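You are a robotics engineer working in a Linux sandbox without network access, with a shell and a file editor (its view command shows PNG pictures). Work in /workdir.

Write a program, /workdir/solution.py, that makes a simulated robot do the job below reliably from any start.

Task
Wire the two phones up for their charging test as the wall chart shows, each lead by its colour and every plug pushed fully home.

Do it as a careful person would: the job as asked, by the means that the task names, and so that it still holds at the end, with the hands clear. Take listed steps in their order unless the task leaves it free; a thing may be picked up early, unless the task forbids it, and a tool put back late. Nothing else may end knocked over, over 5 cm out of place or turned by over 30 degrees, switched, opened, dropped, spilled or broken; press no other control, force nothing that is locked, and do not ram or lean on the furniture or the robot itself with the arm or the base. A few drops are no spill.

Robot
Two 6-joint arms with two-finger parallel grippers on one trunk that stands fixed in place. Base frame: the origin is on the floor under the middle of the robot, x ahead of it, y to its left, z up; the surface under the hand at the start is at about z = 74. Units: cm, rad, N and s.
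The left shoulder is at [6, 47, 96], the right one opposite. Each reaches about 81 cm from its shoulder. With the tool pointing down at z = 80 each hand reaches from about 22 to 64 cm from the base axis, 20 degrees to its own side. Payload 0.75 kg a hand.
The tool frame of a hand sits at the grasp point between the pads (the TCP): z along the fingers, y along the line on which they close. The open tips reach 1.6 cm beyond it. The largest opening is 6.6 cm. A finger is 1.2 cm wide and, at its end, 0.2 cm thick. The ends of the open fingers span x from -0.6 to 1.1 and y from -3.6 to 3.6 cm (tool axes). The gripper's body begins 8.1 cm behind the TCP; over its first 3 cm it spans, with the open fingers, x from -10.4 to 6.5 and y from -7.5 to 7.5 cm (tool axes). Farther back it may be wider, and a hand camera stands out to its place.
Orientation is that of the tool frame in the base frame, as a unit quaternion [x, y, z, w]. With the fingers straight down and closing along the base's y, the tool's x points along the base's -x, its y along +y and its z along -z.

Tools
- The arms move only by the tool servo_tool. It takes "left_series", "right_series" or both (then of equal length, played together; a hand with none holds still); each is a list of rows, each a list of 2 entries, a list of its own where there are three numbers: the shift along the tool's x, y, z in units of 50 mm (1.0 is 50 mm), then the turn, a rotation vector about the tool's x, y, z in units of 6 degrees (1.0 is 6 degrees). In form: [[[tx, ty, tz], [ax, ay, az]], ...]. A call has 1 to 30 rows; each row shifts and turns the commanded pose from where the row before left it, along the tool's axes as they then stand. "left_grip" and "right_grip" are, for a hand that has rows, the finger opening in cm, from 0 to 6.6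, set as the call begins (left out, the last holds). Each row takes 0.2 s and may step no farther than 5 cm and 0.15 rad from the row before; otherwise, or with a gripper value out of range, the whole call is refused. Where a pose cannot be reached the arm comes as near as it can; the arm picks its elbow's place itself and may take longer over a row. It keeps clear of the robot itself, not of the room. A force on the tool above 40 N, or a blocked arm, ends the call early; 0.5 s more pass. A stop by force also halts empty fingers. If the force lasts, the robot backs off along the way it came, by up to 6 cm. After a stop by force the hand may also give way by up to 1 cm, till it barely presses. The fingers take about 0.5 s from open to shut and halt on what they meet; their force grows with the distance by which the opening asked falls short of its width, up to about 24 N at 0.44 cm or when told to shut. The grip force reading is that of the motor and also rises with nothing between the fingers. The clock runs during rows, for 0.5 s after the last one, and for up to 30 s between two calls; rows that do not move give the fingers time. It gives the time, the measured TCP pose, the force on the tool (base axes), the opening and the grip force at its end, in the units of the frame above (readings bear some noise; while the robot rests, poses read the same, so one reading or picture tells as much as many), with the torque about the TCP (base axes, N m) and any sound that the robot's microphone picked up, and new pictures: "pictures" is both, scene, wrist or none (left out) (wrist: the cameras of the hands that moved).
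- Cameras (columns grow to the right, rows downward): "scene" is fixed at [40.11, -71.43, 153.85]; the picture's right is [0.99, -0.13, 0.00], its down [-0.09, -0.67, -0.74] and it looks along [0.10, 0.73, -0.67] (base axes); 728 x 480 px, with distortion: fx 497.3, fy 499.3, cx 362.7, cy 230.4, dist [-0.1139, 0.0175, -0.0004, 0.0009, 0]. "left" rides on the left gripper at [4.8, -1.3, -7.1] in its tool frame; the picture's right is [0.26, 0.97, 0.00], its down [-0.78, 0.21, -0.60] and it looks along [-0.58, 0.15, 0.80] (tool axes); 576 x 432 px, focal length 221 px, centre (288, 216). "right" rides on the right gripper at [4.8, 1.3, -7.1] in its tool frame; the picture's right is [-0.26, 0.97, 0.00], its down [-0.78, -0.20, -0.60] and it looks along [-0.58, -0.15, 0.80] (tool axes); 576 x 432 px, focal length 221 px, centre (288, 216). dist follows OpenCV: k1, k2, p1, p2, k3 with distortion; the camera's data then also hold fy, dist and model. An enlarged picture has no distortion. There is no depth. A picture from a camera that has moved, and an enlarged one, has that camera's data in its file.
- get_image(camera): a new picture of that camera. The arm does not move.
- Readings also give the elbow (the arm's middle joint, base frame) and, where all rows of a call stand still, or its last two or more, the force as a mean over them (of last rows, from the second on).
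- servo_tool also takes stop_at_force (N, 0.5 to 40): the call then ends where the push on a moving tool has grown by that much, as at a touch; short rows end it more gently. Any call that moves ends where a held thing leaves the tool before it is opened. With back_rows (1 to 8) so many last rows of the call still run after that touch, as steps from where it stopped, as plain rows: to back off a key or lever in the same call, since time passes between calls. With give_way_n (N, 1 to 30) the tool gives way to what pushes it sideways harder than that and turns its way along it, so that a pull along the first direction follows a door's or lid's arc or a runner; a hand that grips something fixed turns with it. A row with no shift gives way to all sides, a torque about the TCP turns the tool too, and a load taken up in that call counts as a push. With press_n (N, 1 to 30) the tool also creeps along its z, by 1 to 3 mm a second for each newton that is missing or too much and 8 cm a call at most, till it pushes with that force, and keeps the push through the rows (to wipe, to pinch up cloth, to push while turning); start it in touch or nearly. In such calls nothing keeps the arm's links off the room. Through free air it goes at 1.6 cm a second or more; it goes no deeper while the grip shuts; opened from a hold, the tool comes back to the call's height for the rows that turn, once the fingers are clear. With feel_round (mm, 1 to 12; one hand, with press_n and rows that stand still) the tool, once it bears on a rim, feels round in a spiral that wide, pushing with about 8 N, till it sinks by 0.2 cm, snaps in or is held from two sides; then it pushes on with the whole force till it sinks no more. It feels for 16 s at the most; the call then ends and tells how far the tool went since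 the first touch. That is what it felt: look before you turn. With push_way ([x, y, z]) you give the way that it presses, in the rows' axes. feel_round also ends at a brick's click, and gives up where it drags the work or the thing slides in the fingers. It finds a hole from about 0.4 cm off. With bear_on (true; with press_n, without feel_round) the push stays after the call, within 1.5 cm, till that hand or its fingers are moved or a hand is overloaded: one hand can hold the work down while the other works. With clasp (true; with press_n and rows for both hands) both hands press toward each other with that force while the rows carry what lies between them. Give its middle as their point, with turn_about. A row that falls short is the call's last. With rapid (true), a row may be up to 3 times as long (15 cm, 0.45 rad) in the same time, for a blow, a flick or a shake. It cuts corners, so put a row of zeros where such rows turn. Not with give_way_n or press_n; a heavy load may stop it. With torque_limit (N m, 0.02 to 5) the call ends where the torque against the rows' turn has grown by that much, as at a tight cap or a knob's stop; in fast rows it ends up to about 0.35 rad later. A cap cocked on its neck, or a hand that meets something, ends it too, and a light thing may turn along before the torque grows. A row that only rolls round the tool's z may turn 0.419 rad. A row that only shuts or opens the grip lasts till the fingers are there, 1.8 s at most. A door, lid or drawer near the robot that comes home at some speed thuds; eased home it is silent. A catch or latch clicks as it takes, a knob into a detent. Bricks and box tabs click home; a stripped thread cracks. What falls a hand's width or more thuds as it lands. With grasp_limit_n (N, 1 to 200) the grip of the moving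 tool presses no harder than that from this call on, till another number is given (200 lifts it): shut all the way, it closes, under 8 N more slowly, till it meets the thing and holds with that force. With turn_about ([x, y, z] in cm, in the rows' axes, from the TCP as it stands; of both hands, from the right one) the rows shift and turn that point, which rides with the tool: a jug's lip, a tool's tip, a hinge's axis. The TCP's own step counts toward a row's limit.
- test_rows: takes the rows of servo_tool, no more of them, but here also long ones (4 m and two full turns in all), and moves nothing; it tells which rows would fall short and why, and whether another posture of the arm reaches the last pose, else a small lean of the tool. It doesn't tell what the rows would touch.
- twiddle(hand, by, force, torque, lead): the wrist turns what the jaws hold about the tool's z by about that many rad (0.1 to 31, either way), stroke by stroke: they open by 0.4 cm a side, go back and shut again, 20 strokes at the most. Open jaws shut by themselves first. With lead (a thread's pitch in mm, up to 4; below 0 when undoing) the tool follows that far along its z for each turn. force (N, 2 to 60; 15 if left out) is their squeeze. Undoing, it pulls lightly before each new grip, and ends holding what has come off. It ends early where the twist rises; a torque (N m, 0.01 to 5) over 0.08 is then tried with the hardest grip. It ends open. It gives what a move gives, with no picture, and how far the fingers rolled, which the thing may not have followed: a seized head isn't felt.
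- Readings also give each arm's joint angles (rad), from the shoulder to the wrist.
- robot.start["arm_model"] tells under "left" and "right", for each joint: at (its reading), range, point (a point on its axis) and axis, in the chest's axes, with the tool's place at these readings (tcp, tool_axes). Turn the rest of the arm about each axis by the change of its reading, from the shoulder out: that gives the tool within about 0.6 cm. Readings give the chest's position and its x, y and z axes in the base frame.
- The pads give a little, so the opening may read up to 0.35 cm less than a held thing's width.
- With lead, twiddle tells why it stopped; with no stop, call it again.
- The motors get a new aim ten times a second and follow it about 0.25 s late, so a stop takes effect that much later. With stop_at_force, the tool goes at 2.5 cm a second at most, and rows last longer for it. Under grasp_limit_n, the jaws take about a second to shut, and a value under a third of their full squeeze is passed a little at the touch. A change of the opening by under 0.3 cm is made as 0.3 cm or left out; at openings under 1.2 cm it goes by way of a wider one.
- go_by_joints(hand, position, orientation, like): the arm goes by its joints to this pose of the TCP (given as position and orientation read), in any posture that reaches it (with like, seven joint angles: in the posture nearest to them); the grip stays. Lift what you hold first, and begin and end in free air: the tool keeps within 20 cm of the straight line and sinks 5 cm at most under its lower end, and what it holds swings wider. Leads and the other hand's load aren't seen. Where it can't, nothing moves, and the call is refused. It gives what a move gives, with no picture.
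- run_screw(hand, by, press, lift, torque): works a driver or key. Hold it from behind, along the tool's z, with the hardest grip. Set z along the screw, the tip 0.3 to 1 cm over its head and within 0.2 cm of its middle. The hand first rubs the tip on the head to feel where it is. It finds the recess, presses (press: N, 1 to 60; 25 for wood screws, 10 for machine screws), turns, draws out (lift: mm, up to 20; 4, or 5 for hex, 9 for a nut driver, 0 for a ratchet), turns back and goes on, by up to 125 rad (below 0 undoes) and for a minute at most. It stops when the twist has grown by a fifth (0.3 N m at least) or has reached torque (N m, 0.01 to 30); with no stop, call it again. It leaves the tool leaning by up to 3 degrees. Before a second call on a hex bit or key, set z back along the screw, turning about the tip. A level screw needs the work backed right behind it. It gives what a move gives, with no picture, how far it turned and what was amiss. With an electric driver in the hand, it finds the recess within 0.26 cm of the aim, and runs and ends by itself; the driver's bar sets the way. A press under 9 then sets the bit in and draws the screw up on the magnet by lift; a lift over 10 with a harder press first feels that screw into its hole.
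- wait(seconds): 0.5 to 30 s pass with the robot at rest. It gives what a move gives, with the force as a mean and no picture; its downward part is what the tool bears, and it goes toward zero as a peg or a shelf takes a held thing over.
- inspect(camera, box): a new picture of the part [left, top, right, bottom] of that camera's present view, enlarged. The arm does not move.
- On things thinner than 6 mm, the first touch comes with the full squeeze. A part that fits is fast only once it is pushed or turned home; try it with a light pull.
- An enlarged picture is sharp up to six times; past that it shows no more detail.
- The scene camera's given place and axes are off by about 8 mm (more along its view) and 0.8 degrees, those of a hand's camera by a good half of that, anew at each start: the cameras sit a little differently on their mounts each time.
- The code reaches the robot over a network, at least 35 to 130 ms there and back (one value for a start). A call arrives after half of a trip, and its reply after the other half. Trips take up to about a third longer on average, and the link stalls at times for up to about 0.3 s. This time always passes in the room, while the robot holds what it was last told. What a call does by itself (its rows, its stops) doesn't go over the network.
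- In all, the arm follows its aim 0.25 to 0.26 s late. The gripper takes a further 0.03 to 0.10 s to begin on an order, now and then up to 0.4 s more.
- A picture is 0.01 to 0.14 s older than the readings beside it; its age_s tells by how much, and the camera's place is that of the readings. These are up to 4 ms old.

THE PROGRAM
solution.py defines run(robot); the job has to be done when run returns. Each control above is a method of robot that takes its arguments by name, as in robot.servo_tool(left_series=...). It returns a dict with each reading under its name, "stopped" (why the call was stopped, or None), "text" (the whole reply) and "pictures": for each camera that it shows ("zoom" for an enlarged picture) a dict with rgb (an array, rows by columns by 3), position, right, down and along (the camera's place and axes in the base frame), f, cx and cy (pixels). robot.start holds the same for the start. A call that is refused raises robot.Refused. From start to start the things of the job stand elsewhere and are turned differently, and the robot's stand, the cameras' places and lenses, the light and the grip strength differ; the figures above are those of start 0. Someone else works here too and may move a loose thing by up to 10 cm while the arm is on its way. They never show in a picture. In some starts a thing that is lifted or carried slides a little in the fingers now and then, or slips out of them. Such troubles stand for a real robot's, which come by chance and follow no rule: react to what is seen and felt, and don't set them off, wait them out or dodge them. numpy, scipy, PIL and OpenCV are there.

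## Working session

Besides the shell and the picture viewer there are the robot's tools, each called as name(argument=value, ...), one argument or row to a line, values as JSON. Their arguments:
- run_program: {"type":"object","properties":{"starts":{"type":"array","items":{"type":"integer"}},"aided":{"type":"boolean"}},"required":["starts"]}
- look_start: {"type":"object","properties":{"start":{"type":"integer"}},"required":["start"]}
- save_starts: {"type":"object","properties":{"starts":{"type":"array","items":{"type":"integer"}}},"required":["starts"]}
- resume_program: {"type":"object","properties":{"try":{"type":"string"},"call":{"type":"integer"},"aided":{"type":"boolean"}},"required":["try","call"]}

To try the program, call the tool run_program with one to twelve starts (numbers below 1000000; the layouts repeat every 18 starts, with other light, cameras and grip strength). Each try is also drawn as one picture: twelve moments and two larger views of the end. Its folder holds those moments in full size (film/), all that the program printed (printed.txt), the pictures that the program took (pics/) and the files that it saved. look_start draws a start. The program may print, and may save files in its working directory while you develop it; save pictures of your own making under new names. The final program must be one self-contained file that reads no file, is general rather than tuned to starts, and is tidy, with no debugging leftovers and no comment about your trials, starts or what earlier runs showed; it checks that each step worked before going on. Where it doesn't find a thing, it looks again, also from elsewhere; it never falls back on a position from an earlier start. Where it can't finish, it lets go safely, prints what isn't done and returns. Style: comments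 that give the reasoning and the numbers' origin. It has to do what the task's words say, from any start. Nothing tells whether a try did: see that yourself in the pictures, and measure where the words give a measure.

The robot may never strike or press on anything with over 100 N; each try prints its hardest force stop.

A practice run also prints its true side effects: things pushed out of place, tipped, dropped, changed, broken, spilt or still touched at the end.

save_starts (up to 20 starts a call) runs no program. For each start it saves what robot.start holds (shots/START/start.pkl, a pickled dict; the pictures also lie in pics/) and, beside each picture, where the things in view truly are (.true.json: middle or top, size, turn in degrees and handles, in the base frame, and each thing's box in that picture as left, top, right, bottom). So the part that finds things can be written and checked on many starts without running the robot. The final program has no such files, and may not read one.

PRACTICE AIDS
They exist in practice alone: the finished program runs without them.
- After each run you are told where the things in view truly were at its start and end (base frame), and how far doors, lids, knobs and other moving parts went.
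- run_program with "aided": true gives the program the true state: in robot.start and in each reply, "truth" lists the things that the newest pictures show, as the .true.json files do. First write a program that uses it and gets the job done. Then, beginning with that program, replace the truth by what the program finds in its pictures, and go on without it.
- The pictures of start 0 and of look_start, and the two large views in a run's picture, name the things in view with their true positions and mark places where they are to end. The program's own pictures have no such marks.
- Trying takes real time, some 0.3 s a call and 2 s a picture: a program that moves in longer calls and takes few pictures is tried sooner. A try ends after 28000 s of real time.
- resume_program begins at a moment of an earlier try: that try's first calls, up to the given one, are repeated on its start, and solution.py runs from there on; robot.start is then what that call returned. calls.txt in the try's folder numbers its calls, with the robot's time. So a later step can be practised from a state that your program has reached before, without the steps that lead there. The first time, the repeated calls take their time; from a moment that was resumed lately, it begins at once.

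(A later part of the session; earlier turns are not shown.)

View /workdir/view/a.png

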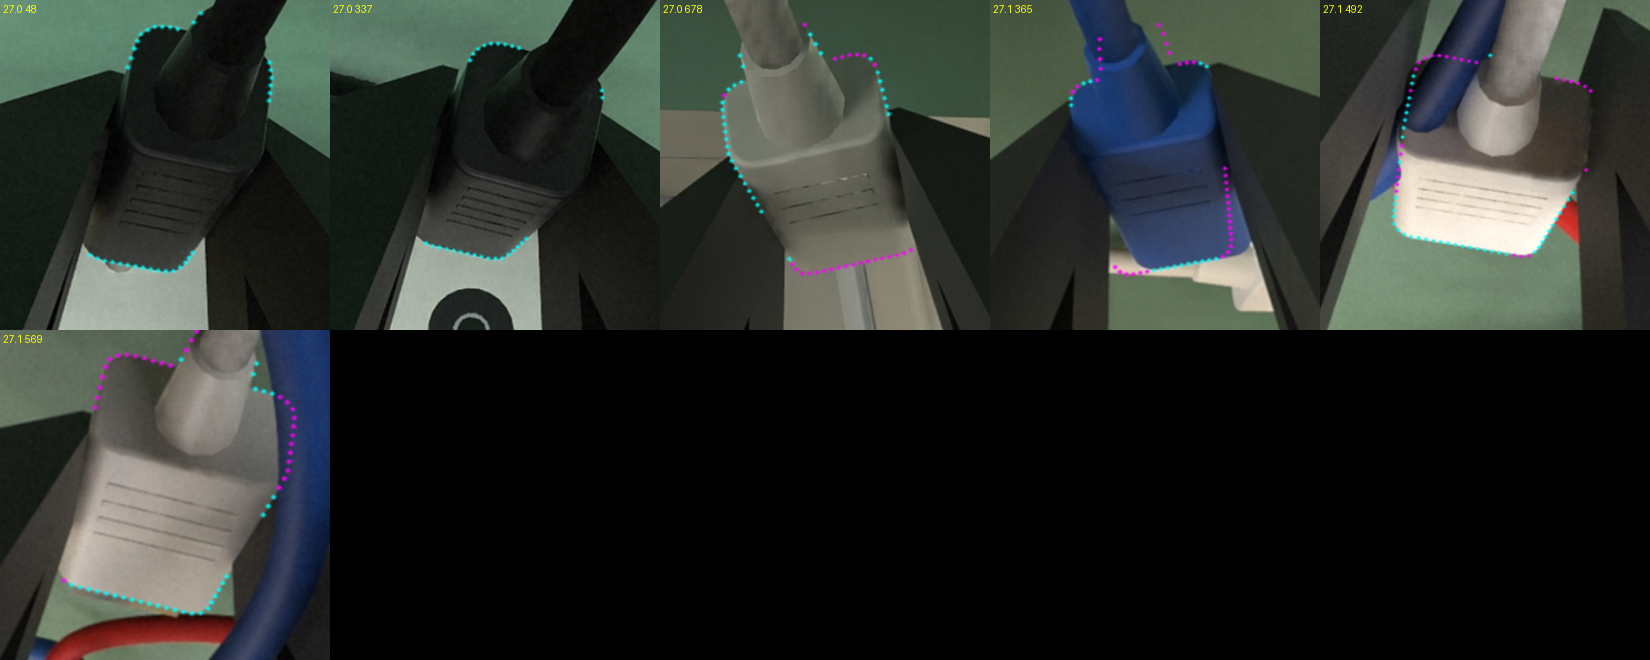

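```bash
cd /workdir && wc -l src/*.py && cat src/60_job.py
```

```text
   89 src/10_geom.py
  232 src/20_view.py
  169 src/30_shapes.py
  146 src/35_finding.py
  265 src/40_arm.py
  582 src/50_hand.py
  120 src/55_overview.py
  248 src/60_job.py
 1851 total


# ---------------------------------------------------------------------------
# The job.
# ---------------------------------------------------------------------------


def wall_chart():
    """The leads' ends in pairs, each with its socket."""
    ends = [End("red", BANANA, "meter", "PLUS"), End("red", BANANA, "supply", "PLUS"),
            End("black", BANANA, "supply", "MINUS"), End("black", BANANA, "meter", "MINUS"),
            End("blue", WIDE, "meter", "OUT B"), End("blue", SMALL, "holder", "blue phone"),
            End("white", WIDE, "meter", "OUT A"), End("white", SMALL, "holder", "white phone")]
    for index, end in enumerate(ends):
        end.partner = ends[index ^ 1]
    return ends


# Each hand watches over the leads between the meter and the device on its own side.
OWN_DEVICE = {"left": "supply", "right": "holder"}
MOST_SETBACKS = 6


class Job:
    def __init__(self, robot):
        self.ends = wall_chart()
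        self.hands = [Hand(robot, side, self.ends) for side in ("left", "right")]
        for hand, twin in zip(self.hands, self.hands[::-1]):
            hand.twin = twin
            hand.calibrate(robot.start["pictures"][hand.side])
        self.watcher = self.hands[0]  # the hand on whose side the work goes on
        self.end = None  # the end in hand

    def use(self, hand):
        """Only one arm moves about over the bench at a time."""
        hand.twin.park()
        hand.parked = False
        return hand

    def waiting(self):
        return [end for end in self.ends if not end.home and end.setbacks < MOST_SETBACKS]

    # -- Choosing -------------------------------------------------------------

    def survey(self):
        """Each hand finds the meter and the device on its own side, and takes the other's word for the third."""
        for hand in (self.watcher.twin, self.watcher):
            names = {"meter", OWN_DEVICE[hand.side]}
            if not hand.surveyed >= names:
                self.use(hand).survey(sorted(names), 10 * hand.sign)
        for hand in self.hands:
            for name in hand.twin.surveyed - hand.surveyed:
                hand.devices[name] = hand.twin.devices[name]

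    def options(self, hand):
        """The waiting ends on this hand's side whose plugs it sees: (hindrance, end, overview)."""
        ends = [end for end in self.waiting() if OWN_DEVICE[hand.side] in (end.device, end.partner.device)]
        known = [hand.devices[name][1, 3] for name in ("meter", OWN_DEVICE[hand.side]) if name in hand.devices]
        for x, aside in ((39.5, 0), (46, 0), (32, 0), (42, -14), (42, 14)) if ends and known else ():
            # Two thirds of the way from the meter to the other device, which then shows between the fingers.
            overview = Overview(self.use(hand), x, (known[0] + 2 * known[-1]) / 3 + (aside - 2) * hand.sign)
            seen = [end for end in ends if end in overview.plugs]
            if seen:
                note(hand, "OPTIONS", [(e.colour, e.device, int(overview.hindrance(e))) for e in seen])  #dev
                return [(overview.hindrance(end) + 0.6 * end.setbacks, end, overview) for end in seen]
        for end in ends:
            end.setbacks += 2
            end.trouble = "the plug or its device is not to be seen"
        return []

    def ways(self, hand, end):
        """The ways in which this hand can put this end in, with the other one's help at the meter.

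        Each is (merit, pitch, roll), the best first. Under 40 degrees of pitch
        the hand's camera would sweep the table.
        """
        ways, helper = [], hand.twin
        if end.device in hand.surveyed:
            holds = helper.holds() if end.device == "meter" else None
            for roll in (0, -15, 15, -30, 30) if end.shape.round else (0,):
                end.roll = roll
                for pitch in range(40, 77, 6):
                    merit = hand.putting_merit(end, pitch)
                    if merit > 0 and holds:
                        hold_merit, _ = helper.best_hold(end, helper.socket(end) @ end.grip(pitch), holds)
                        merit = np.sqrt(merit) * (0.1 + hold_merit)
                    if merit > 0:
                        ways.append((merit, pitch, roll))
            end.roll = 0
        return sorted(ways, reverse=True)

    def best_way(self, end, ways, overview, plug):
        """Of both hands' ways, the best for a plug that lies at `plug`: (merit, hand, pitch, roll)."""
        best = (0.0, None, 0, 0)
        for hand in self.hands:
            where, takings = overview.for_hand(hand, plug), {}
            for merit, pitch, roll in ways[hand]:
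                if merit > best[0]:
                    if pitch not in takings:
                        takings[pitch] = np.sqrt(max(0.0, hand.taking_merit(where @ end.grip(pitch))))
                    if merit * takings[pitch] > best[0]:
                        best = (merit * takings[pitch], hand, pitch, roll)
        return best

    # -- Doing ----------------------------------------------------------------

    def seat(self, hand, end, push):
        """Run `push` on the held plug, with the other hand on the meter if it goes there, and let go."""
        helper, hold = hand.twin, None
        if end.device == "meter":
            _, hold = helper.best_hold(end, helper.socket(end) @ inverse(hand.held), helper.holds())
        try:
            if hold is not None:
                helper.hold_down(hold)
            push(end)
            end.home, end.hand = True, hand
        finally:
            if not end.home:
                hand.draw_out(end)
            if hold is not None:
                helper.release()
        hand.let_go(end)

    def plug_in(self, hand, end, overview):
        plug = overview.for_hand(hand, overview.plugs[end])
        try:
            plug = self.use(hand).grasp(end, plug, end.pitch)
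            hand.lift()
            hand.check_grip(end)
            hand.bring(end)
            self.seat(hand, end, hand.put_in)
        finally:
            if hand.held is not None:
                # A bare spot gives the next try a better start.
                places = (overview.for_hand(hand, place) for place in overview.spots_for(end, 0))
                hand.put_down(end, next((place for place in places
                                         if hand.taking_merit(place @ end.grip(end.pitch)) > 0.1), plug))

    def lay_aside(self, end, overview, places, will_do=lambda place: True):
        """Move a plug to the first of these places that will do, with whichever hand can."""
        self.end = end
        end.moves += 1
        grips = [(hand, pitch) for hand in (overview.hand, overview.hand.twin) for pitch in (64, 56, 76, 88, 48, 40)
                 if hand.taking_merit(overview.for_hand(hand, overview.plugs[end]) @ end.grip(pitch)) > 0.05]
        for place in filter(will_do, places):
            for hand, pitch in grips:
                plug, goal = (overview.for_hand(hand, where) for where in (overview.plugs[end], place))
                if hand.taking_merit(goal @ end.grip(pitch)) > 0.1:
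                    note(hand, "ASIDE", end, six(plug), six(goal), pitch)  #dev
                    try:
                        goal[2, 3] = self.use(hand).grasp(end, plug, pitch)[2, 3]
                        hand.lift(3.0 if overview.crowded[end] else 0.0)
                    finally:
                        if hand.held is not None:
                            hand.put_down(end, goal)
                    return
        raise Setback("the plug cannot be reached")

    def connect(self, end, overview):
        """Put this end's plug in, or else clear the way for that."""
        self.end, covered = end, overview.covered_by(end)
        if overview.crowded[end] and end.moves < 2:
            return self.lay_aside(end, overview, overview.spots_for(end, 0))
        if covered:
            return self.lay_aside(covered[0], overview, overview.spots_for(covered[0], 0, (end, end.partner)))
        ways = {hand: self.ways(hand, end) for hand in self.hands}
        ideal = max((way[0] for way in sum(ways.values(), [])), default=0)
        merit, hand, end.pitch, end.roll = self.best_way(end, ways, overview, overview.plugs[end])
        note(overview.hand, "PLAN", end, merit, hand and hand.side, end.pitch, end.roll, ideal)  #dev
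        # A way that is far worse than the ideal one is not worth the move that it saves.
        if merit > 0.4 * ideal / (1 + end.moves):
            return self.plug_in(hand, end, overview)
        if not ideal or end.moves > 4:
            raise Setback("the socket cannot be reached with the plug")
        end.roll = 0

        def will_do(place):
            # Let go, the plug swings away from its partner by up to 40 degrees as the lead straightens.
            return all(self.best_way(end, ways, overview, place @ turn("z", degrees * overview.side(end)))[0] > 0.5 * ideal
                       for degrees in (0, 35))
        return self.lay_aside(end, overview, overview.spots_for(end, 1), will_do)

    def step(self):
        """Do the least hindered end, staying on one side of the bench while that goes well."""
        self.survey()
        options = []
        for hand in (self.watcher, self.watcher.twin):
            if not any(option[0] == 0 for option in options):
                options += self.options(hand)
        if options:
            _, end, overview = min(options, key=lambda option: option[0])
            self.watcher = overview.hand
            self.connect(end, overview)

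    def check(self, end):
        """Look whether this plug is still home and square, and push it home again if it is not. True if it was."""
        self.survey()
        self.end, hand = end, self.use(end.hand)
        seen = hand.see_seated(end)
        if seen is not None and seen[0, 3] > -0.18 and seen[0, 0] > np.cos(np.radians(9)):
            return True
        end.home, end.trouble = False, "it has come loose"
        end.setbacks += 1
        if seen is not None:
            try:
                hand.grasp(end, hand.socket(end) @ seen, end.pitch, lying=False)
                hand.check_grip(end)
                self.seat(hand, end, hand.put_back_in)
            finally:
                if hand.held is not None:
                    hand.draw_out(end)
                    hand.put_down(end, hand.level(end.device) @ shift(-8, end.place[1, 3], end.shape.height / 2))
        return False

    def attempt(self, action, *arguments):
        """Run one step. After a setback the devices are sought anew, as one of them may have been moved."""
        self.end = None
        try:
            return action(*arguments)
        except Setback as setback:
            note(self.hands[0], "SETBACK", self.end, setback)  #dev
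            for end in [self.end] if self.end else self.waiting():
                end.setbacks += 1
                end.trouble = str(setback)
            for hand in self.hands:
                hand.surveyed.clear()
            return False

    def do(self):
        for _ in range(4):
            while self.waiting():
                self.attempt(self.step)
            seated = sorted((end for end in self.ends if end.home),
                            key=lambda end: (end.hand.parked, end.hand.socket(end)[1, 3]))
            doubtful = [end for end in seated if not self.attempt(self.check, end)]
            if not doubtful:
                break
        for hand in self.hands:
            hand.park()
        for end in self.ends:
            if not end.home or end in doubtful:
                print(f"Not done: {end}: {end.trouble}.")


def run(robot):
    robot = Log(robot)  #dev
    Job(robot).do()
    finish(robot)  #dev
```

```bash
cd /workdir && cat src/50_hand.py
```

```text
# ---------------------------------------------------------------------------
# The leads' ends, and a hand that handles them.
# ---------------------------------------------------------------------------


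class End:
    """One end of a lead, and the socket that the wall chart gives it."""

    def __init__(self, colour, shape, device, socket):
        self.colour, self.shape, self.device, self.socket = colour, shape, device, socket
        self.place = shift(0, *SOCKETS[device][socket])
        self.partner = None  # the lead's other end
        self.roll = 0  # degrees: a round pin goes in at any roll, which frees the hand to lean sideways
        self.hand, self.pitch = None, None  # how it was put in
        self.home = False
        self.moves, self.setbacks = 0, 0
        self.trouble = "it was not tried"

    def __str__(self):
        return f"{self.colour} {self.shape.name} plug into {self.device} {self.socket}"

    def outline(self, view, where):
        """The plug's edges that can be seen past the fingers."""
        outline = self.shape.outline(view, where, PLUG_WEIGHTS[self.colour])
        points = carry(where, outline.points)
        # A black plug has no edge to show where a black finger is behind it.
        return outline[~(view.over_fingers(points) if self.colour == "black" else view.behind_fingers(points, 0.03))]

    def outline_at_socket(self, view, where):
        """Without the shoulder, which is lost against a socket of the plug's own colour."""
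        outline = self.outline(view, where)
        return outline if self.shape is WIDE else outline[outline.points[:, 0] < -0.5]

    def grip(self, pitch):
        """The tool's pose in the plug's frame: finger ends level with its underside, well behind the shoulder."""
        axes = hand_axes(pitch)
        corner = np.array([0.85 - self.shape.length, 0, -self.shape.height / 2])
        return pose(corner - carry(axes, FINGER_NEAR), axes[:3, :3])


DOWN = np.array([0.0, 0.0, -1.0])
CARRY_HEIGHT = 7.0  # of a plug's axis: over the plugs that are in, yet no long fall if it slips
LOOKOUT_HEIGHT = 11.0  # from here the camera sees the row of sockets under the shut fingers

# The hand as balls (x, y, z, radius) in tool axes: the fingers' backs and
# knuckles, the rail that they slide on, the two cameras and the wrist.
HAND_BALLS = np.array(
    [(-0.19 - 0.36 * back, y * (1 + 0.25 * back), 1.6 - back, 0.0) for back in range(7) for y in (-0.8, 0.8)]
    + [(x, y, -6.0, 1.9) for x in (-1, 1) for y in (-1.8, 1.8)] + [(0, y, -9.8, 2.2) for y in (-5.4, -2, 2, 5.4)]
    + [(4.8, 0, -8.5, 1.9), (-8.2, 0, -10, 2.6), (-4.5, 0, -11, 2.3), (0, 0, -13, 3.5), (0, 0, -19, 3.5)])
BULKY = HAND_BALLS[:, 3] > 0


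def hands_apart(tools, other):
    """The gaps (cm) between a hand at each of these poses and the other one."""
    middles = carry_all(tools, HAND_BALLS[:, :3])
    return np.min([np.linalg.norm(middles - middle, axis=-1) - HAND_BALLS[:, 3] - radius
                   for middle, radius in zip(carry(other, HAND_BALLS[:, :3]), HAND_BALLS[:, 3])], axis=(0, -1))


class Hand(Arm):
    """An arm at work on the bench.

    Its readings are off by degrees and centimetres, in a way of its own. So
    it keeps its own idea of where the devices are, and renews that from close
    by, where it sees the plug and the socket in one picture.
    """

    def __init__(self, robot, side, ends):
        super().__init__(robot, side)
        self.ends = ends
        self.sign = 1 if side == "left" else -1
        self.parking = shift(28, 38 * self.sign, 104) @ hand_axes(90)
        self.ready = self.joints_for(shift(35, 15 * self.sign, 98) @ hand_axes(90))
        self.parked = False
        self.devices = {}  # poses by name
        self.surveyed = set()  # the devices that this hand has seen for itself
        self.held = None  # the plug's pose in the tool's frame
        self.drag = np.zeros(6)  # the load that the joints' friction alone shows
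        self.pressing = np.zeros(6)  # the force and torque last asked for
        self.way_back = []

    # -- Getting about --------------------------------------------------------

    def go(self, *targets, **options):
        if not self.travel(*targets, **options):
            raise Setback("the arm was held up on its way")

    def rise(self):
        """Back away from the devices and up, from wherever the hand is."""
        x, _, z = self.tool[:3, 3]
        if z < 92:
            back = shift(x=-min(3.0, max(0.0, x - 40))) @ self.tool
            self.move(shift(z=1.5) @ back, shift(x=-1, z=94 - z) @ back, step=2.5)

    def park(self):
        for _ in range(3):
            if not self.parked:
                self.rise()
                self.parked = self.travel(shift(30, self.tool[1, 3], 102) @ hand_axes(90), self.parking, grip=FULL_OPEN)

    def clearance(self, tools, balls=HAND_BALLS):
        """The least gap (cm) between the hand at this pose, or at each of many, and a device."""
        middles = carry_all(np.asarray(tools), balls[:, :3])
        gaps = []
        for name, where in self.devices.items():
            for box in DEVICE_BOXES[name]:
                outside = np.maximum(carry(inverse(where), middles) @ box[:, :3].T + box[:, 3], 0)
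                gaps.append(np.linalg.norm(outside, axis=-1) - balls[:, 3])
        return np.min(gaps, axis=(0, -1))

    def ease_of(self, *targets):
        """How well the arm can take these poses: 1 at best, 0 or less if it cannot."""
        worst, angles = 1.0, self.ready
        for target in targets:
            if worst > 0:
                angles = self.chain.posture(target, angles)
                worst = min(worst, self.chain.ease(angles))
        return worst

    # -- Looking --------------------------------------------------------------

    def look_from(self, x, y, z, axes):
        """Bring the camera to this place, or as near as the arm can, and give its whole picture."""
        self.rise()
        for nearer in (0, 5, 10, 15, 20):
            target = pose((x - nearer / 2, y + nearer * self.sign, z) - carry(axes, self.mount[:3, 3]), axes[:3, :3])
            if self.ease_of(target) > 0.1:
                self.travel(target, rest=2, grip=FULL_OPEN)
                break
        return self.picture()

    def level(self, name):
        """A device's pose, set level on the table."""
        return upright(*self.devices[name][:2, 3], TABLE, heading(self.devices[name]))

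    def look_down(self, x, y):
        """A view from high above (x, y), set right by the device that shows best in it.

        From up there the readings misplace things by up to 3 cm. The camera is
        mounted 15 degrees askew, which the hand's roll takes out.
        """
        picture = self.look_from(x, y, 111, hand_axes(93) @ turn("z", 15 * self.sign))
        view, most = self.view_of(picture), 40
        for name in self.surveyed:
            outline_of = self.device_outline(name)
            guess = slide_outline(view, outline_of, turned(self.devices[name], 4, 1), 4.0, 0.3, (-2, 0, 2))
            fit = fit_outline(view, outline_of, guess, spread(1.5, 4), 0.5)
            keep(fit); note(self, "above", name, six(inverse(self.devices[name]) @ fit.pose), fit.share, fit.count)  #dev
            if fit.share > 0.6 and fit.count > most:
                self.mend, most = self.level(name) @ inverse(fit.pose), fit.count
        return self.view_of(picture)

    def socket(self, end):
        return self.devices[end.device] @ end.place @ turn("x", end.roll)

    def device_outline(self, name, plugs=()):
        """A device's edges that neither the fingers nor these (shape, pose) plugs hide."""
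        def outline_of(view, where):
            outline = DEVICE_OUTLINES[name]
            points = carry(where, outline.points)
            hidden = view.behind_fingers(points, 0.12)
            for shape, place in plugs:
                for solid in (*shape.solids.values(), shape.cord()):
                    hidden |= view.behind(points, solid, place, 0.08)
            return outline[~hidden]
        return outline_of

    def spot_device(self, view, name):
        """Seek a device all over a whole picture. True if it is found."""
        outline_of = self.device_outline(name)
        # The supply's front is narrow, so its colours tell little of how it is turned.
        guesses = turned(rough_device(view, name), *((6, 4) if name == "supply" else (4, 3)))
        guess = slide_outline(view, outline_of, guesses, 2.1, 0.3, (-3, -1.5, 0, 1.5, 3))
        fit = fit_outline(view, outline_of, guess, spread(1.5, (4, 4, 5)), 0.5)
        keep(fit); note(self, "spot", name, six(fit.pose), fit.share, fit.count)  #dev
        found = fit.share > 0.58 and fit.count > 65
        if found:
            self.devices[name] = fit.pose
            self.surveyed.add(name)
        return found

    def survey(self, names, y):
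        """Find these devices, looking at their fronts from y first and then from elsewhere."""
        for aside in (0, 14, -14, 26, -26):
            missing = [name for name in names if name not in self.surveyed]
            if missing and -16 <= (y + aside) * self.sign <= 45:
                axes = hand_axes(58 if (y + aside) * self.sign < 15 else 68)
                view = self.view_of(self.look_from(29, y + aside, 101, axes))
                for name in missing:
                    self.spot_device(view, name)

    def see_plug(self, end, guess, reach):
        """Look closely for a plug that lies within `reach` cm of `guess`, and give its pose."""
        view = self.look_at(carry(guess, end.shape.box), reach + 0.2)
        depth = min(reach, 2.0)
        start = slide_outline(view, end.outline, turned(guess, 8, 1), reach, min(0.17, reach / 14), (-depth, 0, depth))
        # It lies flat, but at the first look the readings may have the table tilted by some degrees.
        fit = fit_outline(view, end.outline, start, spread(1.0, (2 * depth, 2 * depth, 8)), 0.3)
        fit = fit_outline(view, end.outline, fit.pose, spread(0.3, (depth, depth, 3)), 0.06, any_colour=True)
        keep(fit); note(self, "plug", six(fit.pose), "off", (fit.pose - guess)[:3, 3], fit.share, fit.count)  #dev
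        if fit.share < 0.55 or fit.count < 25:
            raise Setback("the plug is not where it was")
        return fit.pose

    def check_opening(self, end):
        # The pads give by about 0.12 cm.
        if abs(self.opening - (end.shape.width - 0.12)) > 0.2:
            note(self, "opening", self.opening)  #dev
            raise Setback("the plug is not in the fingers")

    def fit_held(self, view, outline_of, guess, reach):
        """Between flat pads the plug can only slide along them and pivot."""
        trust = spread((reach, reach / 5, reach), (4 * reach, 12 * reach, 4 * reach))
        fit = fit_outline(view, outline_of, guess, trust, 0.12, any_colour=True)
        keep(fit)  #dev
        change = inverse(self.held) @ inverse(view.tool) @ fit.pose  #dev
        if np.abs(twist(change) * [1, 1, 1, 3, 3, 3]).max() > 0.12 or fit.share < 0.75: note(self, "held change", six(change), fit.share, fit.count, self.opening)  #dev
        if fit.share > 0.5 and fit.count >= 12:
            self.held = inverse(view.tool) @ fit.pose
        return fit.share > 0.5

    def find_held(self, end):
        """Measure afresh how the plug sits in the fingers, where all of its outline shows. Gives the view."""
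        self.check_opening(end)
        view = self.look_at(carry(self.tool @ self.held, end.shape.box), 0.6)
        guesses = turned(view.tool @ self.held, 4, 6, "y", (-end.shape.length / 2, 0, 0))
        start = slide_outline(view, lambda *where: end.outline(*where) + end.shape.rim, guesses, 0.5, 0.05, (-0.4, 0, 0.4),
                              any_colour=True)
        if not self.fit_held(view, end.outline, start, 0.4):
            raise Setback("the plug cannot be made out in the fingers")
        return view

    def tip(self, end):
        """The pose of the held plug's tip in the socket's frame."""
        return inverse(self.socket(end)) @ self.tool @ self.held @ shift(x=end.shape.tip)

    def front(self, end):
        """The part of the device's front round this end's socket."""
        return carry(self.devices[end.device] @ end.place, spots(0, (-8, 8), (-3.8, 3.0)))

    def see_device(self, view, name, reach, plugs):
        """Renew a device's pose, which is known to `reach` cm, from a close view past these (shape, pose) plugs."""
        outline_of, guess = self.device_outline(name, plugs), self.devices[name]
        start = slide_outline(view, outline_of, turned(guess, 4, reach > 1.5), reach, reach / 10,
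                              np.linspace(-reach, reach, 5))
        fit = fit_outline(view, outline_of, start, spread(reach, 0.5 + 1.2 * reach), max(0.15, reach / 4))
        keep(fit); self.fit = (round(fit.share, 2), fit.count)  #dev
        if fit.share > 0.55 and fit.count >= 8:
            self.devices[name] = fit.pose
        elif fit.count > 30 * fit.share or reach > 1.5:
            note(self, "socket lost", fit.share, fit.count)  #dev
            raise Setback("the device is not where it was")

    def plugs_in(self, name):
        return [(end.shape, self.socket(end)) for end in self.ends if end.home and end.device == name]

    def see_socket(self, end, reach, follow=True):
        """Measure the device anew, `follow` small shifts of the held plug, and give the tip's pose."""
        self.check_opening(end)
        view = self.look_at(np.vstack([carry(self.tool @ self.held, end.shape.box), self.front(end)]))
        if follow and not self.fit_held(view, end.outline_at_socket, view.tool @ self.held, 0.15):
            raise Miss("the plug has shifted in the fingers")
        self.see_device(view, end.device, reach, self.plugs_in(end.device) + [(end.shape, view.tool @ self.held)])
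        tip = self.tip(end)
        note(self, "tip", six(tip), self.fit)  #dev
        return tip

    def see_seated(self, end, higher):
        """Look at a plug that was put in. Gives its pose in the socket's frame, or None if it is gone."""
        self.rise()
        hover = shift(z=higher) @ self.hover(self.socket(end) @ end.grip(end.pitch))
        self.go(shift(z=3) @ hover, hover, rest=2, grip=FULL_OPEN)
        view = self.look_at(self.front(end), 1.5)
        self.see_device(view, end.device, 2.5, self.plugs_in(end.device))
        view = self.look_at(carry(self.socket(end), end.shape.box), 2.5)
        self.see_device(view, end.device, 0.2, self.plugs_in(end.device))
        # Its tip keeps the plug at the socket; it may stand out, and a short tip lets it sag or lean.
        play, fits = 5 / end.shape.tip, []
        trust = spread((0.4, 0.06, 0.06), (3, play, play))
        for out, sag, lean in [(0, 0, 0), *spots((0.1, 0.5 * end.shape.tip), (0, -2 * play), (-2 * play, 0, 2 * play))]:
            guess = self.socket(end) @ turn("z", lean) @ turn("y", sag) @ shift(x=-out)
            fits.append(fit_outline(view, end.outline_at_socket, guess, trust, 0.25, any_colour=True))
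< truncated lines 285-311 >
...s(end.roll) / 120)

    def close_on(self, end, plug, grip, way, see):
        """Come along `way` to this grip on the plug and shut the fingers. see(pose) gives the plug's pose anew."""
        aim = pose(-2.2 * way) @ plug @ grip
        for attempt in range(4):
            if not self.arrive(aim, way, 3.0):
                raise Setback("the arm was held up on its way to the plug")
            plug = see(plug)
            ahead, aside, above = carry(inverse(plug) @ self.tool, FINGER_NEAR) - carry(grip, FINGER_NEAR)
            note(self, "take", np.array([ahead, aside, above]), six(inverse(plug) @ self.tool @ inverse(grip)), self.load[:3])  #dev
            # More than 8 N upward is the table, or a cord under the fingers: it is no use to aim lower.
            down = self.load[2] > 8
            if attempt and abs(ahead) < 0.33 and abs(aside) < 0.5 and (abs(above) < 0.3 or down and above < 0.55):
                break
            # Aimed a little into the table, so that it stops the fingers at the right height.
            aim = displaced(self.aim, difference(self.tool, shift(z=above + 0.15 if down else -0.1) @ plug @ grip))
        self.held = inverse(self.tool) @ plug
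        self.held[1, 3] = 0
        if self.load[2] > 11:
            # Fingers that press hard on the mat stick to it as they shut.
            self.move(self.sprung(self.aim, self.load * (1 - 7 / self.load[2])), rest=1)
        if not self.play([], grip=0, rest=5):
            self.play([], grip=0, rest=5)
        return plug

    def grasp(self, end, plug, pitch):
        """Take hold of the plug that was seen lying at `plug`. Gives the pose where it was."""
        grip = end.grip(pitch)
        hover = self.hover(plug @ grip)
        self.rise()
        self.go(shift(z=8) @ hover, hover, rest=2, grip=end.shape.width + 1.8)
        return self.close_on(end, self.see_plug(end, plug, 3.4), grip, DOWN, lambda last: self.see_plug(end, last, 0.8))

    def grasp_at_socket(self, end, depth):
        """Take hold of a plug whose shoulder is at this depth. The fingers are set by the socket, and square the plug."""
        def see(_):
            self.see_device(self.look_at(self.front(end)), end.device, 1.0, self.plugs_in(end.device))
            return self.socket(end) @ shift(x=depth)
        grip = end.grip(end.pitch)
        self.play([], grip=end.shape.width + 2.4, rest=2)
        # From behind, which keeps the fingers off the supply's knobs.
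        self.close_on(end, self.socket(end) @ shift(x=depth), grip, (self.socket(end) @ grip)[:3, 2], see)

    def check_grip(self, end):
        view = self.find_held(end)
        if overlaid(view, end.shape, view.tool @ self.held):
            raise Setback("another cord lies across the plug")

    def lift(self, back=0.0):
        """Take the gripped plug off the table, first drawing it `back` cm out from under what may lie on it."""
        self.relax()
        out = pose(-back * (self.tool @ self.held)[:3, 0]) @ self.aim
        self.move(shift(z=0.8) @ self.aim, shift(z=1.0) @ out, shift(z=3.2) @ out, step=1.0, rest=2)

    def carry_to(self, goal):
        """Carry the lifted plug to this pose of the tool, far enough back to pass the devices."""
        lift = max(0.0, TABLE + CARRY_HEIGHT - (self.tool @ self.held)[2, 3])
        balls = np.vstack([HAND_BALLS, np.r_[carry(self.held, (1.0, 0, 0)), 1.0]])
        for back in (0, 3, 6, 9):
            lifted = shift(-min(back, 3), 0, lift) @ self.tool
            between = shift(x=-back) @ displaced(lifted, difference(lifted, goal) / 2)
            way = [lifted, between, goal] if back else [lifted, goal]
            gaps = self.clearance(route(lifted, way, 2.0), balls)
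            if gaps.min() > min(3.0, gaps[-1] - 0.3):
                break
        # Tipped down, the wrist stays bent where the arm would otherwise not get through.
        way = [max((tool @ turn("y", degrees) for degrees in (0, 10, 20)), key=lambda tipped: min(0.3, self.ease_of(tipped)))
               for tool in way[:-1]]
        self.go(*way, goal, step=2.0, rest=2)

    def let_go(self, end):
        """Open the fingers and take them up and back. Going back, the hand drifts sideways by a centimetre."""
        back = -(self.tool @ self.held)[:3, 0]
        self.play([], grip=end.shape.width + 2.4, rest=3)
        self.held = None
        self.move(pose(0.6 * back) @ shift(z=1.8) @ self.aim, pose(3.5 * back) @ shift(z=5) @ self.aim, rest=2)

    def put_down(self, end, plug):
        """Lay the held plug on the table at this pose. The fingers are opened whatever happens."""
        try:
            if self.opening > 0.3:
                lying = plug @ inverse(self.held)
                self.carry_to(shift(z=CARRY_HEIGHT - 1) @ lying)
                self.move(displaced(self.aim, difference(self.tool, shift(z=0.2) @ lying)), step=1.0, rest=2)
        finally:
            self.let_go(end)

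    # -- Putting it in --------------------------------------------------------

    def lookout(self, end, held):
        return self.socket(end) @ shift(-end.shape.tip - 5.5, 0, LOOKOUT_HEIGHT - end.place[2, 3]) @ inverse(held)

    def tool_at(self, end, depth, offset=(0, 0)):
        """The tool's pose with the plug square to its socket, its tip `depth` cm inside and `offset` (y, z) aside."""
        return self.socket(end) @ shift(depth - end.shape.tip, *offset) @ inverse(self.held)

    def approach(self, end, depth, offset=(0, 0)):
        if self.clearance(self.tool_at(end, end.shape.tip)) < 0.15:
            raise Setback("the plug has slid too far in the fingers")
        aim = displaced(self.aim, difference(self.tool, self.tool_at(end, depth, offset)))
        if not self.arrive(aim, self.socket(end)[:3, 0], 2.0):
            raise Setback("the arm was held up before the socket")

    def bring(self, end):
        """Carry the plug that was just lifted to 4.5 cm before its socket."""
        self.carry_to(self.lookout(end, self.held))
        self.see_socket(end, 2.5, follow=False)
        self.go(self.tool_at(end, -4.5), step=1.5)

    def slip(self, end):
        """The way (y, z of the socket) in which the tip slides over the front when it is driven against it.

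        The arm is stiff along itself and soft across, so it gives way sideways.
        """
        rates = self.socket(end)[:3, :3].T @ self.chain.forward(self.angles)[1][:3]
        give = rates @ (rates / STIFFNESS).T
        return unit(-give[1:, 0] / give[0, 0])

    def sweep(self, end, across):
        """Let the tip slide over the hole, `across` cm beside its middle, so that it drops in.

        The hole leaves 0.5 mm all round, less than the arm can be placed to. A
        slide finds it from 1.2 mm beside its line and anywhere along it.
        Gives the tip's pose in the socket's frame.
        """
        along = self.slip(end)
        aside = np.array([-along[1], along[0]])
        offset = across * aside - 0.28 * along
        for _ in range(6):
            # Come in by stages: the depth is the least certain of what is seen.
            first = self.tip(end)[0, 3] < -1.5
            self.approach(end, -0.9 if first else -0.45, offset)
            tip = self.see_socket(end, 0.6 if first else 0.4)
            miss = offset - tip[1:3, 3]
            if (abs(miss @ aside) < 0.1 and abs(miss @ along) < 0.16 and -0.7 < tip[0, 3] < -0.1
                    and np.abs(twist(tip)[3:]).max() < np.radians(2)):
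                break
        self.drag, axes = self.load, self.socket(end)[:3, :3]
        steps = np.arange(0.13, 0.85 - tip[0, 3], 0.13)
        self.play([pose(axes @ (step, *(miss * min(1.0, step / 0.4)))) @ self.aim for step in steps], rest=3)
        tip = self.see_socket(end, 0.4)
        note(self, "SWEEP", across, along, tip[:3, 3], axes.T @ (self.load - self.drag)[:3])  #dev
        if np.hypot(*tip[1:3, 3]) > 0.35 or (tip[0, 3] < 0.35 and tip[1:3, 3] @ along > 0.2):
            raise Miss("the tip slid past the hole")
        return tip

    def bear(self, point, force, wiggle=()):
        """Press with `force` (N) at `point`, beyond the joints' drag. `wiggle`: degrees to roll the wrist by, in turn.

        The readings scatter by 1.5 N, so only part of what they show amiss is made good at a time.
        """
        wanted = self.wrench(point, force)
        aim = self.sprung(self.aim, wanted - self.pressing + 0.6 * (self.pressing + self.load - self.drag))
        self.pressing = wanted
        return self.move(*(aim @ turn("z", degrees) for degrees in wiggle), aim, step=1.2, rest=3)

    def push_home(self, end, tip):
        """Push straight, harder by steps, till the plug is heard to snap in.

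        A plug snaps at 13 to 16 N, and the supply and the holder slide at about
        17. The wiggle takes off some friction, and leaning down adds to their grip.
        """
        self.pressing, self.sounds, start = self.drag - self.load, [], self.socket(end)
        # By 11.5 N a tip that is in the hole has gone on by a quarter of its length; one on the rim has not.
        least = min(tip[0, 3] + 0.14 * end.shape.tip, 0.6 * end.shape.tip)
        for force in (7, 10, 11.5, 13, 14, 15, 16, 17, 18.5, 20, 22):
            # In the hole's mouth the tip is steered to the middle.
            axes = self.socket(end)[:3, :3]
            sideways = -axes[:, 1:] @ unit(tip[1:3, 3]) if tip[0, 3] < 0.25 else DOWN
            went = self.bear(carry(self.socket(end), tip[:3, 3]), force * axes[:, 0] + 2.0 * sideways, (3, -3, 3, -3))
            if any("snap" in sound for sound in self.sounds):
                note(self, "push", force, tip[:3, 3], self.socket(end)[:3, :3].T @ (self.load - self.drag)[:3], True)  #dev
                return
            tip = self.see_socket(end, 0.5)
            slid = (inverse(start) @ self.socket(end))[0, 3]
            note(self, "push", force, tip[:3, 3], self.socket(end)[:3, :3].T @ (self.load - self.drag)[:3], "slid", slid)  #dev
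            # A plug that was never out past its catch makes no sound. Short of the catch, it stands out by 0.2 cm.
            if force >= (14 if least >= 0.6 * end.shape.tip else 17) and tip[0, 3] > end.shape.tip - 0.07:
                return
            if slid > 1.0:
                raise Setback("the device slides away before the plug is home")
            if not went or (force > 11 and tip[0, 3] < least) or (force > 8 and tip[0, 3] < 0.12):
                break
        raise Miss("the plug does not go in")

    def draw_out(self, end):
        """Back off from the socket, to where the plug hangs free."""
        self.relax()
        out = min(self.tip(end)[0, 3], -3.0)
        self.move(displaced(self.aim, difference(self.tool, self.tool_at(end, out))), step=0.7, rest=2)

    def put_in(self, end):
        for across in (0, 0.1, -0.1, 0.19, -0.19, 0.04):
            # From here the plug's shoulder shows against the plain front, below the socket.
            self.approach(end, -2.5)
            self.find_held(end)
            self.see_socket(end, 1.2, follow=False)
            try:
                return self.push_home(end, self.sweep(end, across))
            except Miss as miss:
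                note(self, "MISS", miss)  #dev
                self.draw_out(end)
        raise Setback("the plug does not go in")

    def put_back_in(self, end):
        """Push a plug that has worked loose home again, or else put it in anew."""
        try:
            self.relax()
            self.drag = np.zeros(6)
            self.push_home(end, self.see_socket(end, 0.6, follow=False))
        except Miss as miss:
            note(self, "MISS", miss)  #dev
            self.draw_out(end)
            self.put_in(end)

    # -- Holding the meter down -----------------------------------------------

    def holds(self):
        """Tool poses within reach that set the fingers' ends on the meter's top, and their y on the meter."""
        depth, half, height = DEVICE_SIZES["meter"]
        places = spots(np.linspace(2.5, depth - 2, 5), np.linspace(2 - half, half - 2, 9), height)
        points, shoulder = carry(self.devices["meter"], places), self.chain.points[1]
        outward = np.degrees(np.arctan2(*(points.mean(0) - shoulder)[1::-1]))
        tools = []
        for inward, pitch, roll in spots((-15, 0, 15, 30, 45, 60), (20, 30, 42, 55), (-60, -30, 0, 30, 60)):
            axes = turn("z", outward - self.sign * inward) @ hand_axes(pitch) @ turn("z", roll)
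            tools += [pose(point, axes[:3, :3]) for point in points - carry(axes, FINGER_NEAR)]
        tools, sides = np.array(tools), np.resize(places[:, 1], len(tools))
        # The wrist is 20 cm behind the TCP; at 60.6 cm from the shoulder the elbow is straight.
        near = np.linalg.norm(tools[:, :3, 3] - 20 * tools[:, :3, 2] - shoulder, axis=1) < 59
        return tools[near], sides[near]

    def best_hold(self, end, other, holds):
        """Where to press on the meter while the other hand is at `other`: (merit up to 1, tool pose or None).

        The nearer to the plug's line, the less the meter can turn about the fingers.
        """
        tools, sides = holds
        if len(tools):
            gaps = np.minimum(hands_apart(tools, other), 1.5 + self.clearance(tools, HAND_BALLS[BULKY]))
            askew = np.abs(tools[:, 2, 1]) + np.abs(tools[:, 2, 2] + 0.67)
            merits = np.minimum(gaps, 5.0) / 5.0 * (1 - np.abs(sides - end.place[1, 3]) / 50 - askew / 5)
            for index in np.argsort(-merits)[:60]:
                if gaps[index] > 1.0 and self.ease_of(*self.hold_way(tools[index])) > 0.15:
                    self.gap = gaps[index]  #dev
                    return merits[index], tools[index]
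        return 0.0, None

    def hold_way(self, tool):
        """From its own side and from above, over the supply's top."""
        above = shift(z=4.0) @ tool
        return [shift(-3, 14 * self.sign, 10) @ above, shift(z=5) @ above @ shift(z=-3), above, tool]

    def hold_down(self, tool):
        """Set the shut fingers on the meter and press down with 20 N, which trebles its grip on the mat."""
        self.parked = False
        self.way_back = self.hold_way(tool)[-2::-1]
        self.go(*self.way_back[::-1], grip=0)
        self.move(shift(z=-3.0) @ tool, step=0.7, rest=2)
        note(self, "hold touch", difference(self.tool, self.aim)[:3], self.load[:3], self.gap)  #dev
        self.drag, self.pressing = np.zeros(6), -self.load
        for _ in range(2):
            self.bear(carry(self.tool, FINGER_NEAR), 20 * DOWN)
        note(self, "hold", difference(tool, self.tool)[:3], self.load[:3])  #dev
        if self.load[2] < 12 or abs(self.tool[2, 3] - tool[2, 3]) > 4:
            raise Setback("the other hand cannot hold the meter down")

    def release(self):
        self.relax()
        self.move(shift(z=3) @ self.aim)
        self.parked = self.travel(*self.way_back, self.parking)
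```

```bash
cd /workdir && cat src/55_overview.py
```

```text
# ---------------------------------------------------------------------------
# The bench from above: which plug should go in next, and where one can wait.
# ---------------------------------------------------------------------------

CORD = 37.0  # its length between the plugs' sleeves


def bow(first, second):
    """Points along a lead whose plugs are at these poses. The cord is stiff and takes a smooth bow."""
    tails = [carry(plug, (-3.5, 0, 0)) for plug in (first, second)]
    out = 0.6 * np.sqrt(max(CORD ** 2 - np.sum((tails[0] - tails[1]) ** 2), 100))
    t = np.linspace(0, 1, 40)[:, None]
    return ((1 - t) ** 3 * tails[0] + 3 * t * (1 - t) ** 2 * (tails[0] - out * first[:3, 0])
            + 3 * t ** 2 * (1 - t) * (tails[1] - out * second[:3, 0]) + t ** 3 * tails[1])


def waist(plug):
    """Where the fingers take a plug."""
    return carry(plug, (-1.6, 0, 0))


class Overview:
    """The loose plugs as a hand sees them from above.

    The cord of a plug that is in hangs over the bench, and a finger that
    presses it down levers that plug loose. So no plug should be left to lie
    where another one's cord will hang.
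    """

    def __init__(self, hand, x, y):
        self.hand = hand
        self.devices = {name: hand.level(name) for name in hand.devices}
        self.plan = Plan(hand.look_down(x, y))
        self.plugs = {}  # poses by end
        self.crowded = {}  # by end: is another cord in the fingers' way?
        waiting = [end for end in hand.ends if not end.home and end.device in self.devices]
        for colour in sorted({end.colour for end in waiting}):
            ends = sorted((end for end in waiting if end.colour == colour), key=lambda end: self.socket(end)[1, 3])
            found = self.loose_plugs(ends[0], y)
            for rank, end in enumerate(ends):
                fitting = sorted((plug for plug in found if plug[0] is end.shape), key=lambda plug: plug[1][1, 3])
                if fitting:
                    # Of two banana plugs the left one goes to the left socket, so the lead isn't twisted.
                    _, self.plugs[end], self.crowded[end] = (
                        fitting[rank] if len(fitting) == len(ends) == 2
                        else min(fitting, key=lambda plug: abs(plug[1][1, 3] - self.socket(end)[1, 3])))

    def socket(self, end):
        return self.devices[end.device] @ end.place

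    def for_hand(self, hand, where):
        """A pose of this overview as that hand's readings would have it. Both hands know the meter."""
        if hand is self.hand or "meter" not in self.devices:
            return where
        return hand.level("meter") @ inverse(self.devices["meter"]) @ where

    def loose_plugs(self, end, y):
        """The plugs of this end's colour near y, each checked in an enlarged picture: (shape, pose, crowded)."""
        solids = [(box_solid((-0.8, -half - 0.8, 0), (depth + 0.8, half + 0.8, height + 0.5)), self.devices[name])
                  for name, (depth, half, height) in DEVICE_SIZES.items() if name in self.devices]
        solids += [(box_solid((-4.5, -1.6, -1.5), (0, 1.6, 1.5)), self.socket(other))
                   for other in self.hand.ends if other.home]
        found = []
        for middle in self.plan.plugs(end.colour, solids)[:4]:
            if abs(middle[1, 3] - y) < 30 and len(found) < 2 - end.partner.home:
                view, fits = self.hand.look_at(carry(middle, spots((-3, 3), (-3, 3), 0))), {}
                for rival in {end.shape: end, end.partner.shape: end.partner}.values():
                    guess = middle @ shift(x=rival.shape.length / 2)
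                    start = slide_outline(view, rival.outline, turned(guess, 6, 2), 0.8, 0.08, (-2, 0, 2))
                    fits[rival.shape] = fit_outline(view, rival.outline, start, spread(1.0, (3, 3, 8)), 0.3)
                shape, fit = max(fits.items(), key=lambda item: item[1].share)
                keep(fit); note(self.hand, "loose", end.colour, shape.name, six(fit.pose), [round(f.share, 2) for f in fits.values()], fit.count, crowded(view, shape, fit.pose), overlaid(view, shape, fit.pose))  #dev
                if fit.share > 0.55 and fit.count > 45:
                    lying = upright(*fit.pose[:2, 3], TABLE + shape.height / 2, heading(fit.pose))
                    found.append((shape, lying, crowded(view, shape, fit.pose)))
        return found

    def course(self, end):
        """Points under this end's cord, once the plug is in."""
        socket = self.socket(end)
        far = self.plugs.get(end.partner, self.socket(end.partner) if end.partner.device in self.devices else socket)
        return np.vstack([carry(socket, spots(-np.arange(13.0), 0, 0)), bow(socket, far)])

    def covered_by(self, end):
        """The other leads' plugs that this end's cord would hang over, unless they were moved twice already."""
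        return [other for other, plug in self.plugs.items()
                if other.colour != end.colour and other.moves < 2 and nearest(waist(plug), self.course(end)) < 3.0]

    def side(self, end):
        """1 if this end goes to the left of its partner, else -1."""
        order = list(SOCKETS)
        return 1 if order.index(end.device) < order.index(end.partner.device) else -1

    def hindrance(self, end):
        """0 if this end can go in now. Worst of all is to carry it across its own lead."""
        crossing = (end.partner in self.plugs
                    and self.side(end) * (self.socket(end)[1, 3] - self.plugs[end.partner][1, 3]) < 5)
        return 6 * crossing + 2 * (self.crowded[end] and end.moves < 2) + len(self.covered_by(end))

    def spots_for(self, end, pull, shunned=()):
        """Poses at which this end's plug can wait, the best first.

        They are bare all round, off the cords of the `shunned` ends and near to
        where it lies; `pull` (0 to 1) says how far nearness to its socket counts instead.
        """
        plug, socket = self.plugs[end], self.socket(end)
        places = spots(np.arange(34, 50.0), np.arange(-42, 43.0), plug[2, 3])
        waists = places - (1.6, 0, 0)
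        worth = np.min([self.plan.room(waists) - 1.2] + [self.plan.room(waists + (x, 0, 0)) for x in (-2.5, 3)], axis=0)
        worth = 2 * np.minimum(worth, 1.8)
        for other in self.hand.ends:
            if other.colour != end.colour and (other.home or other in shunned):
                worth += np.minimum(nearest(waists, self.course(other)), 4.5)
        if end.partner in self.plugs:
            worth += np.clip(self.side(end) * (places[:, 1] - self.plugs[end.partner][1, 3]), -4, 4)
        worth -= (1 - 0.7 * pull) * np.linalg.norm(places - plug[:3, 3], axis=1) / 6
        worth -= pull * np.abs(places[:, 1] - socket[1, 3]) / 12
        return [upright(*places[index], heading(socket)) for index in np.argsort(-worth)[:300:3]]
```

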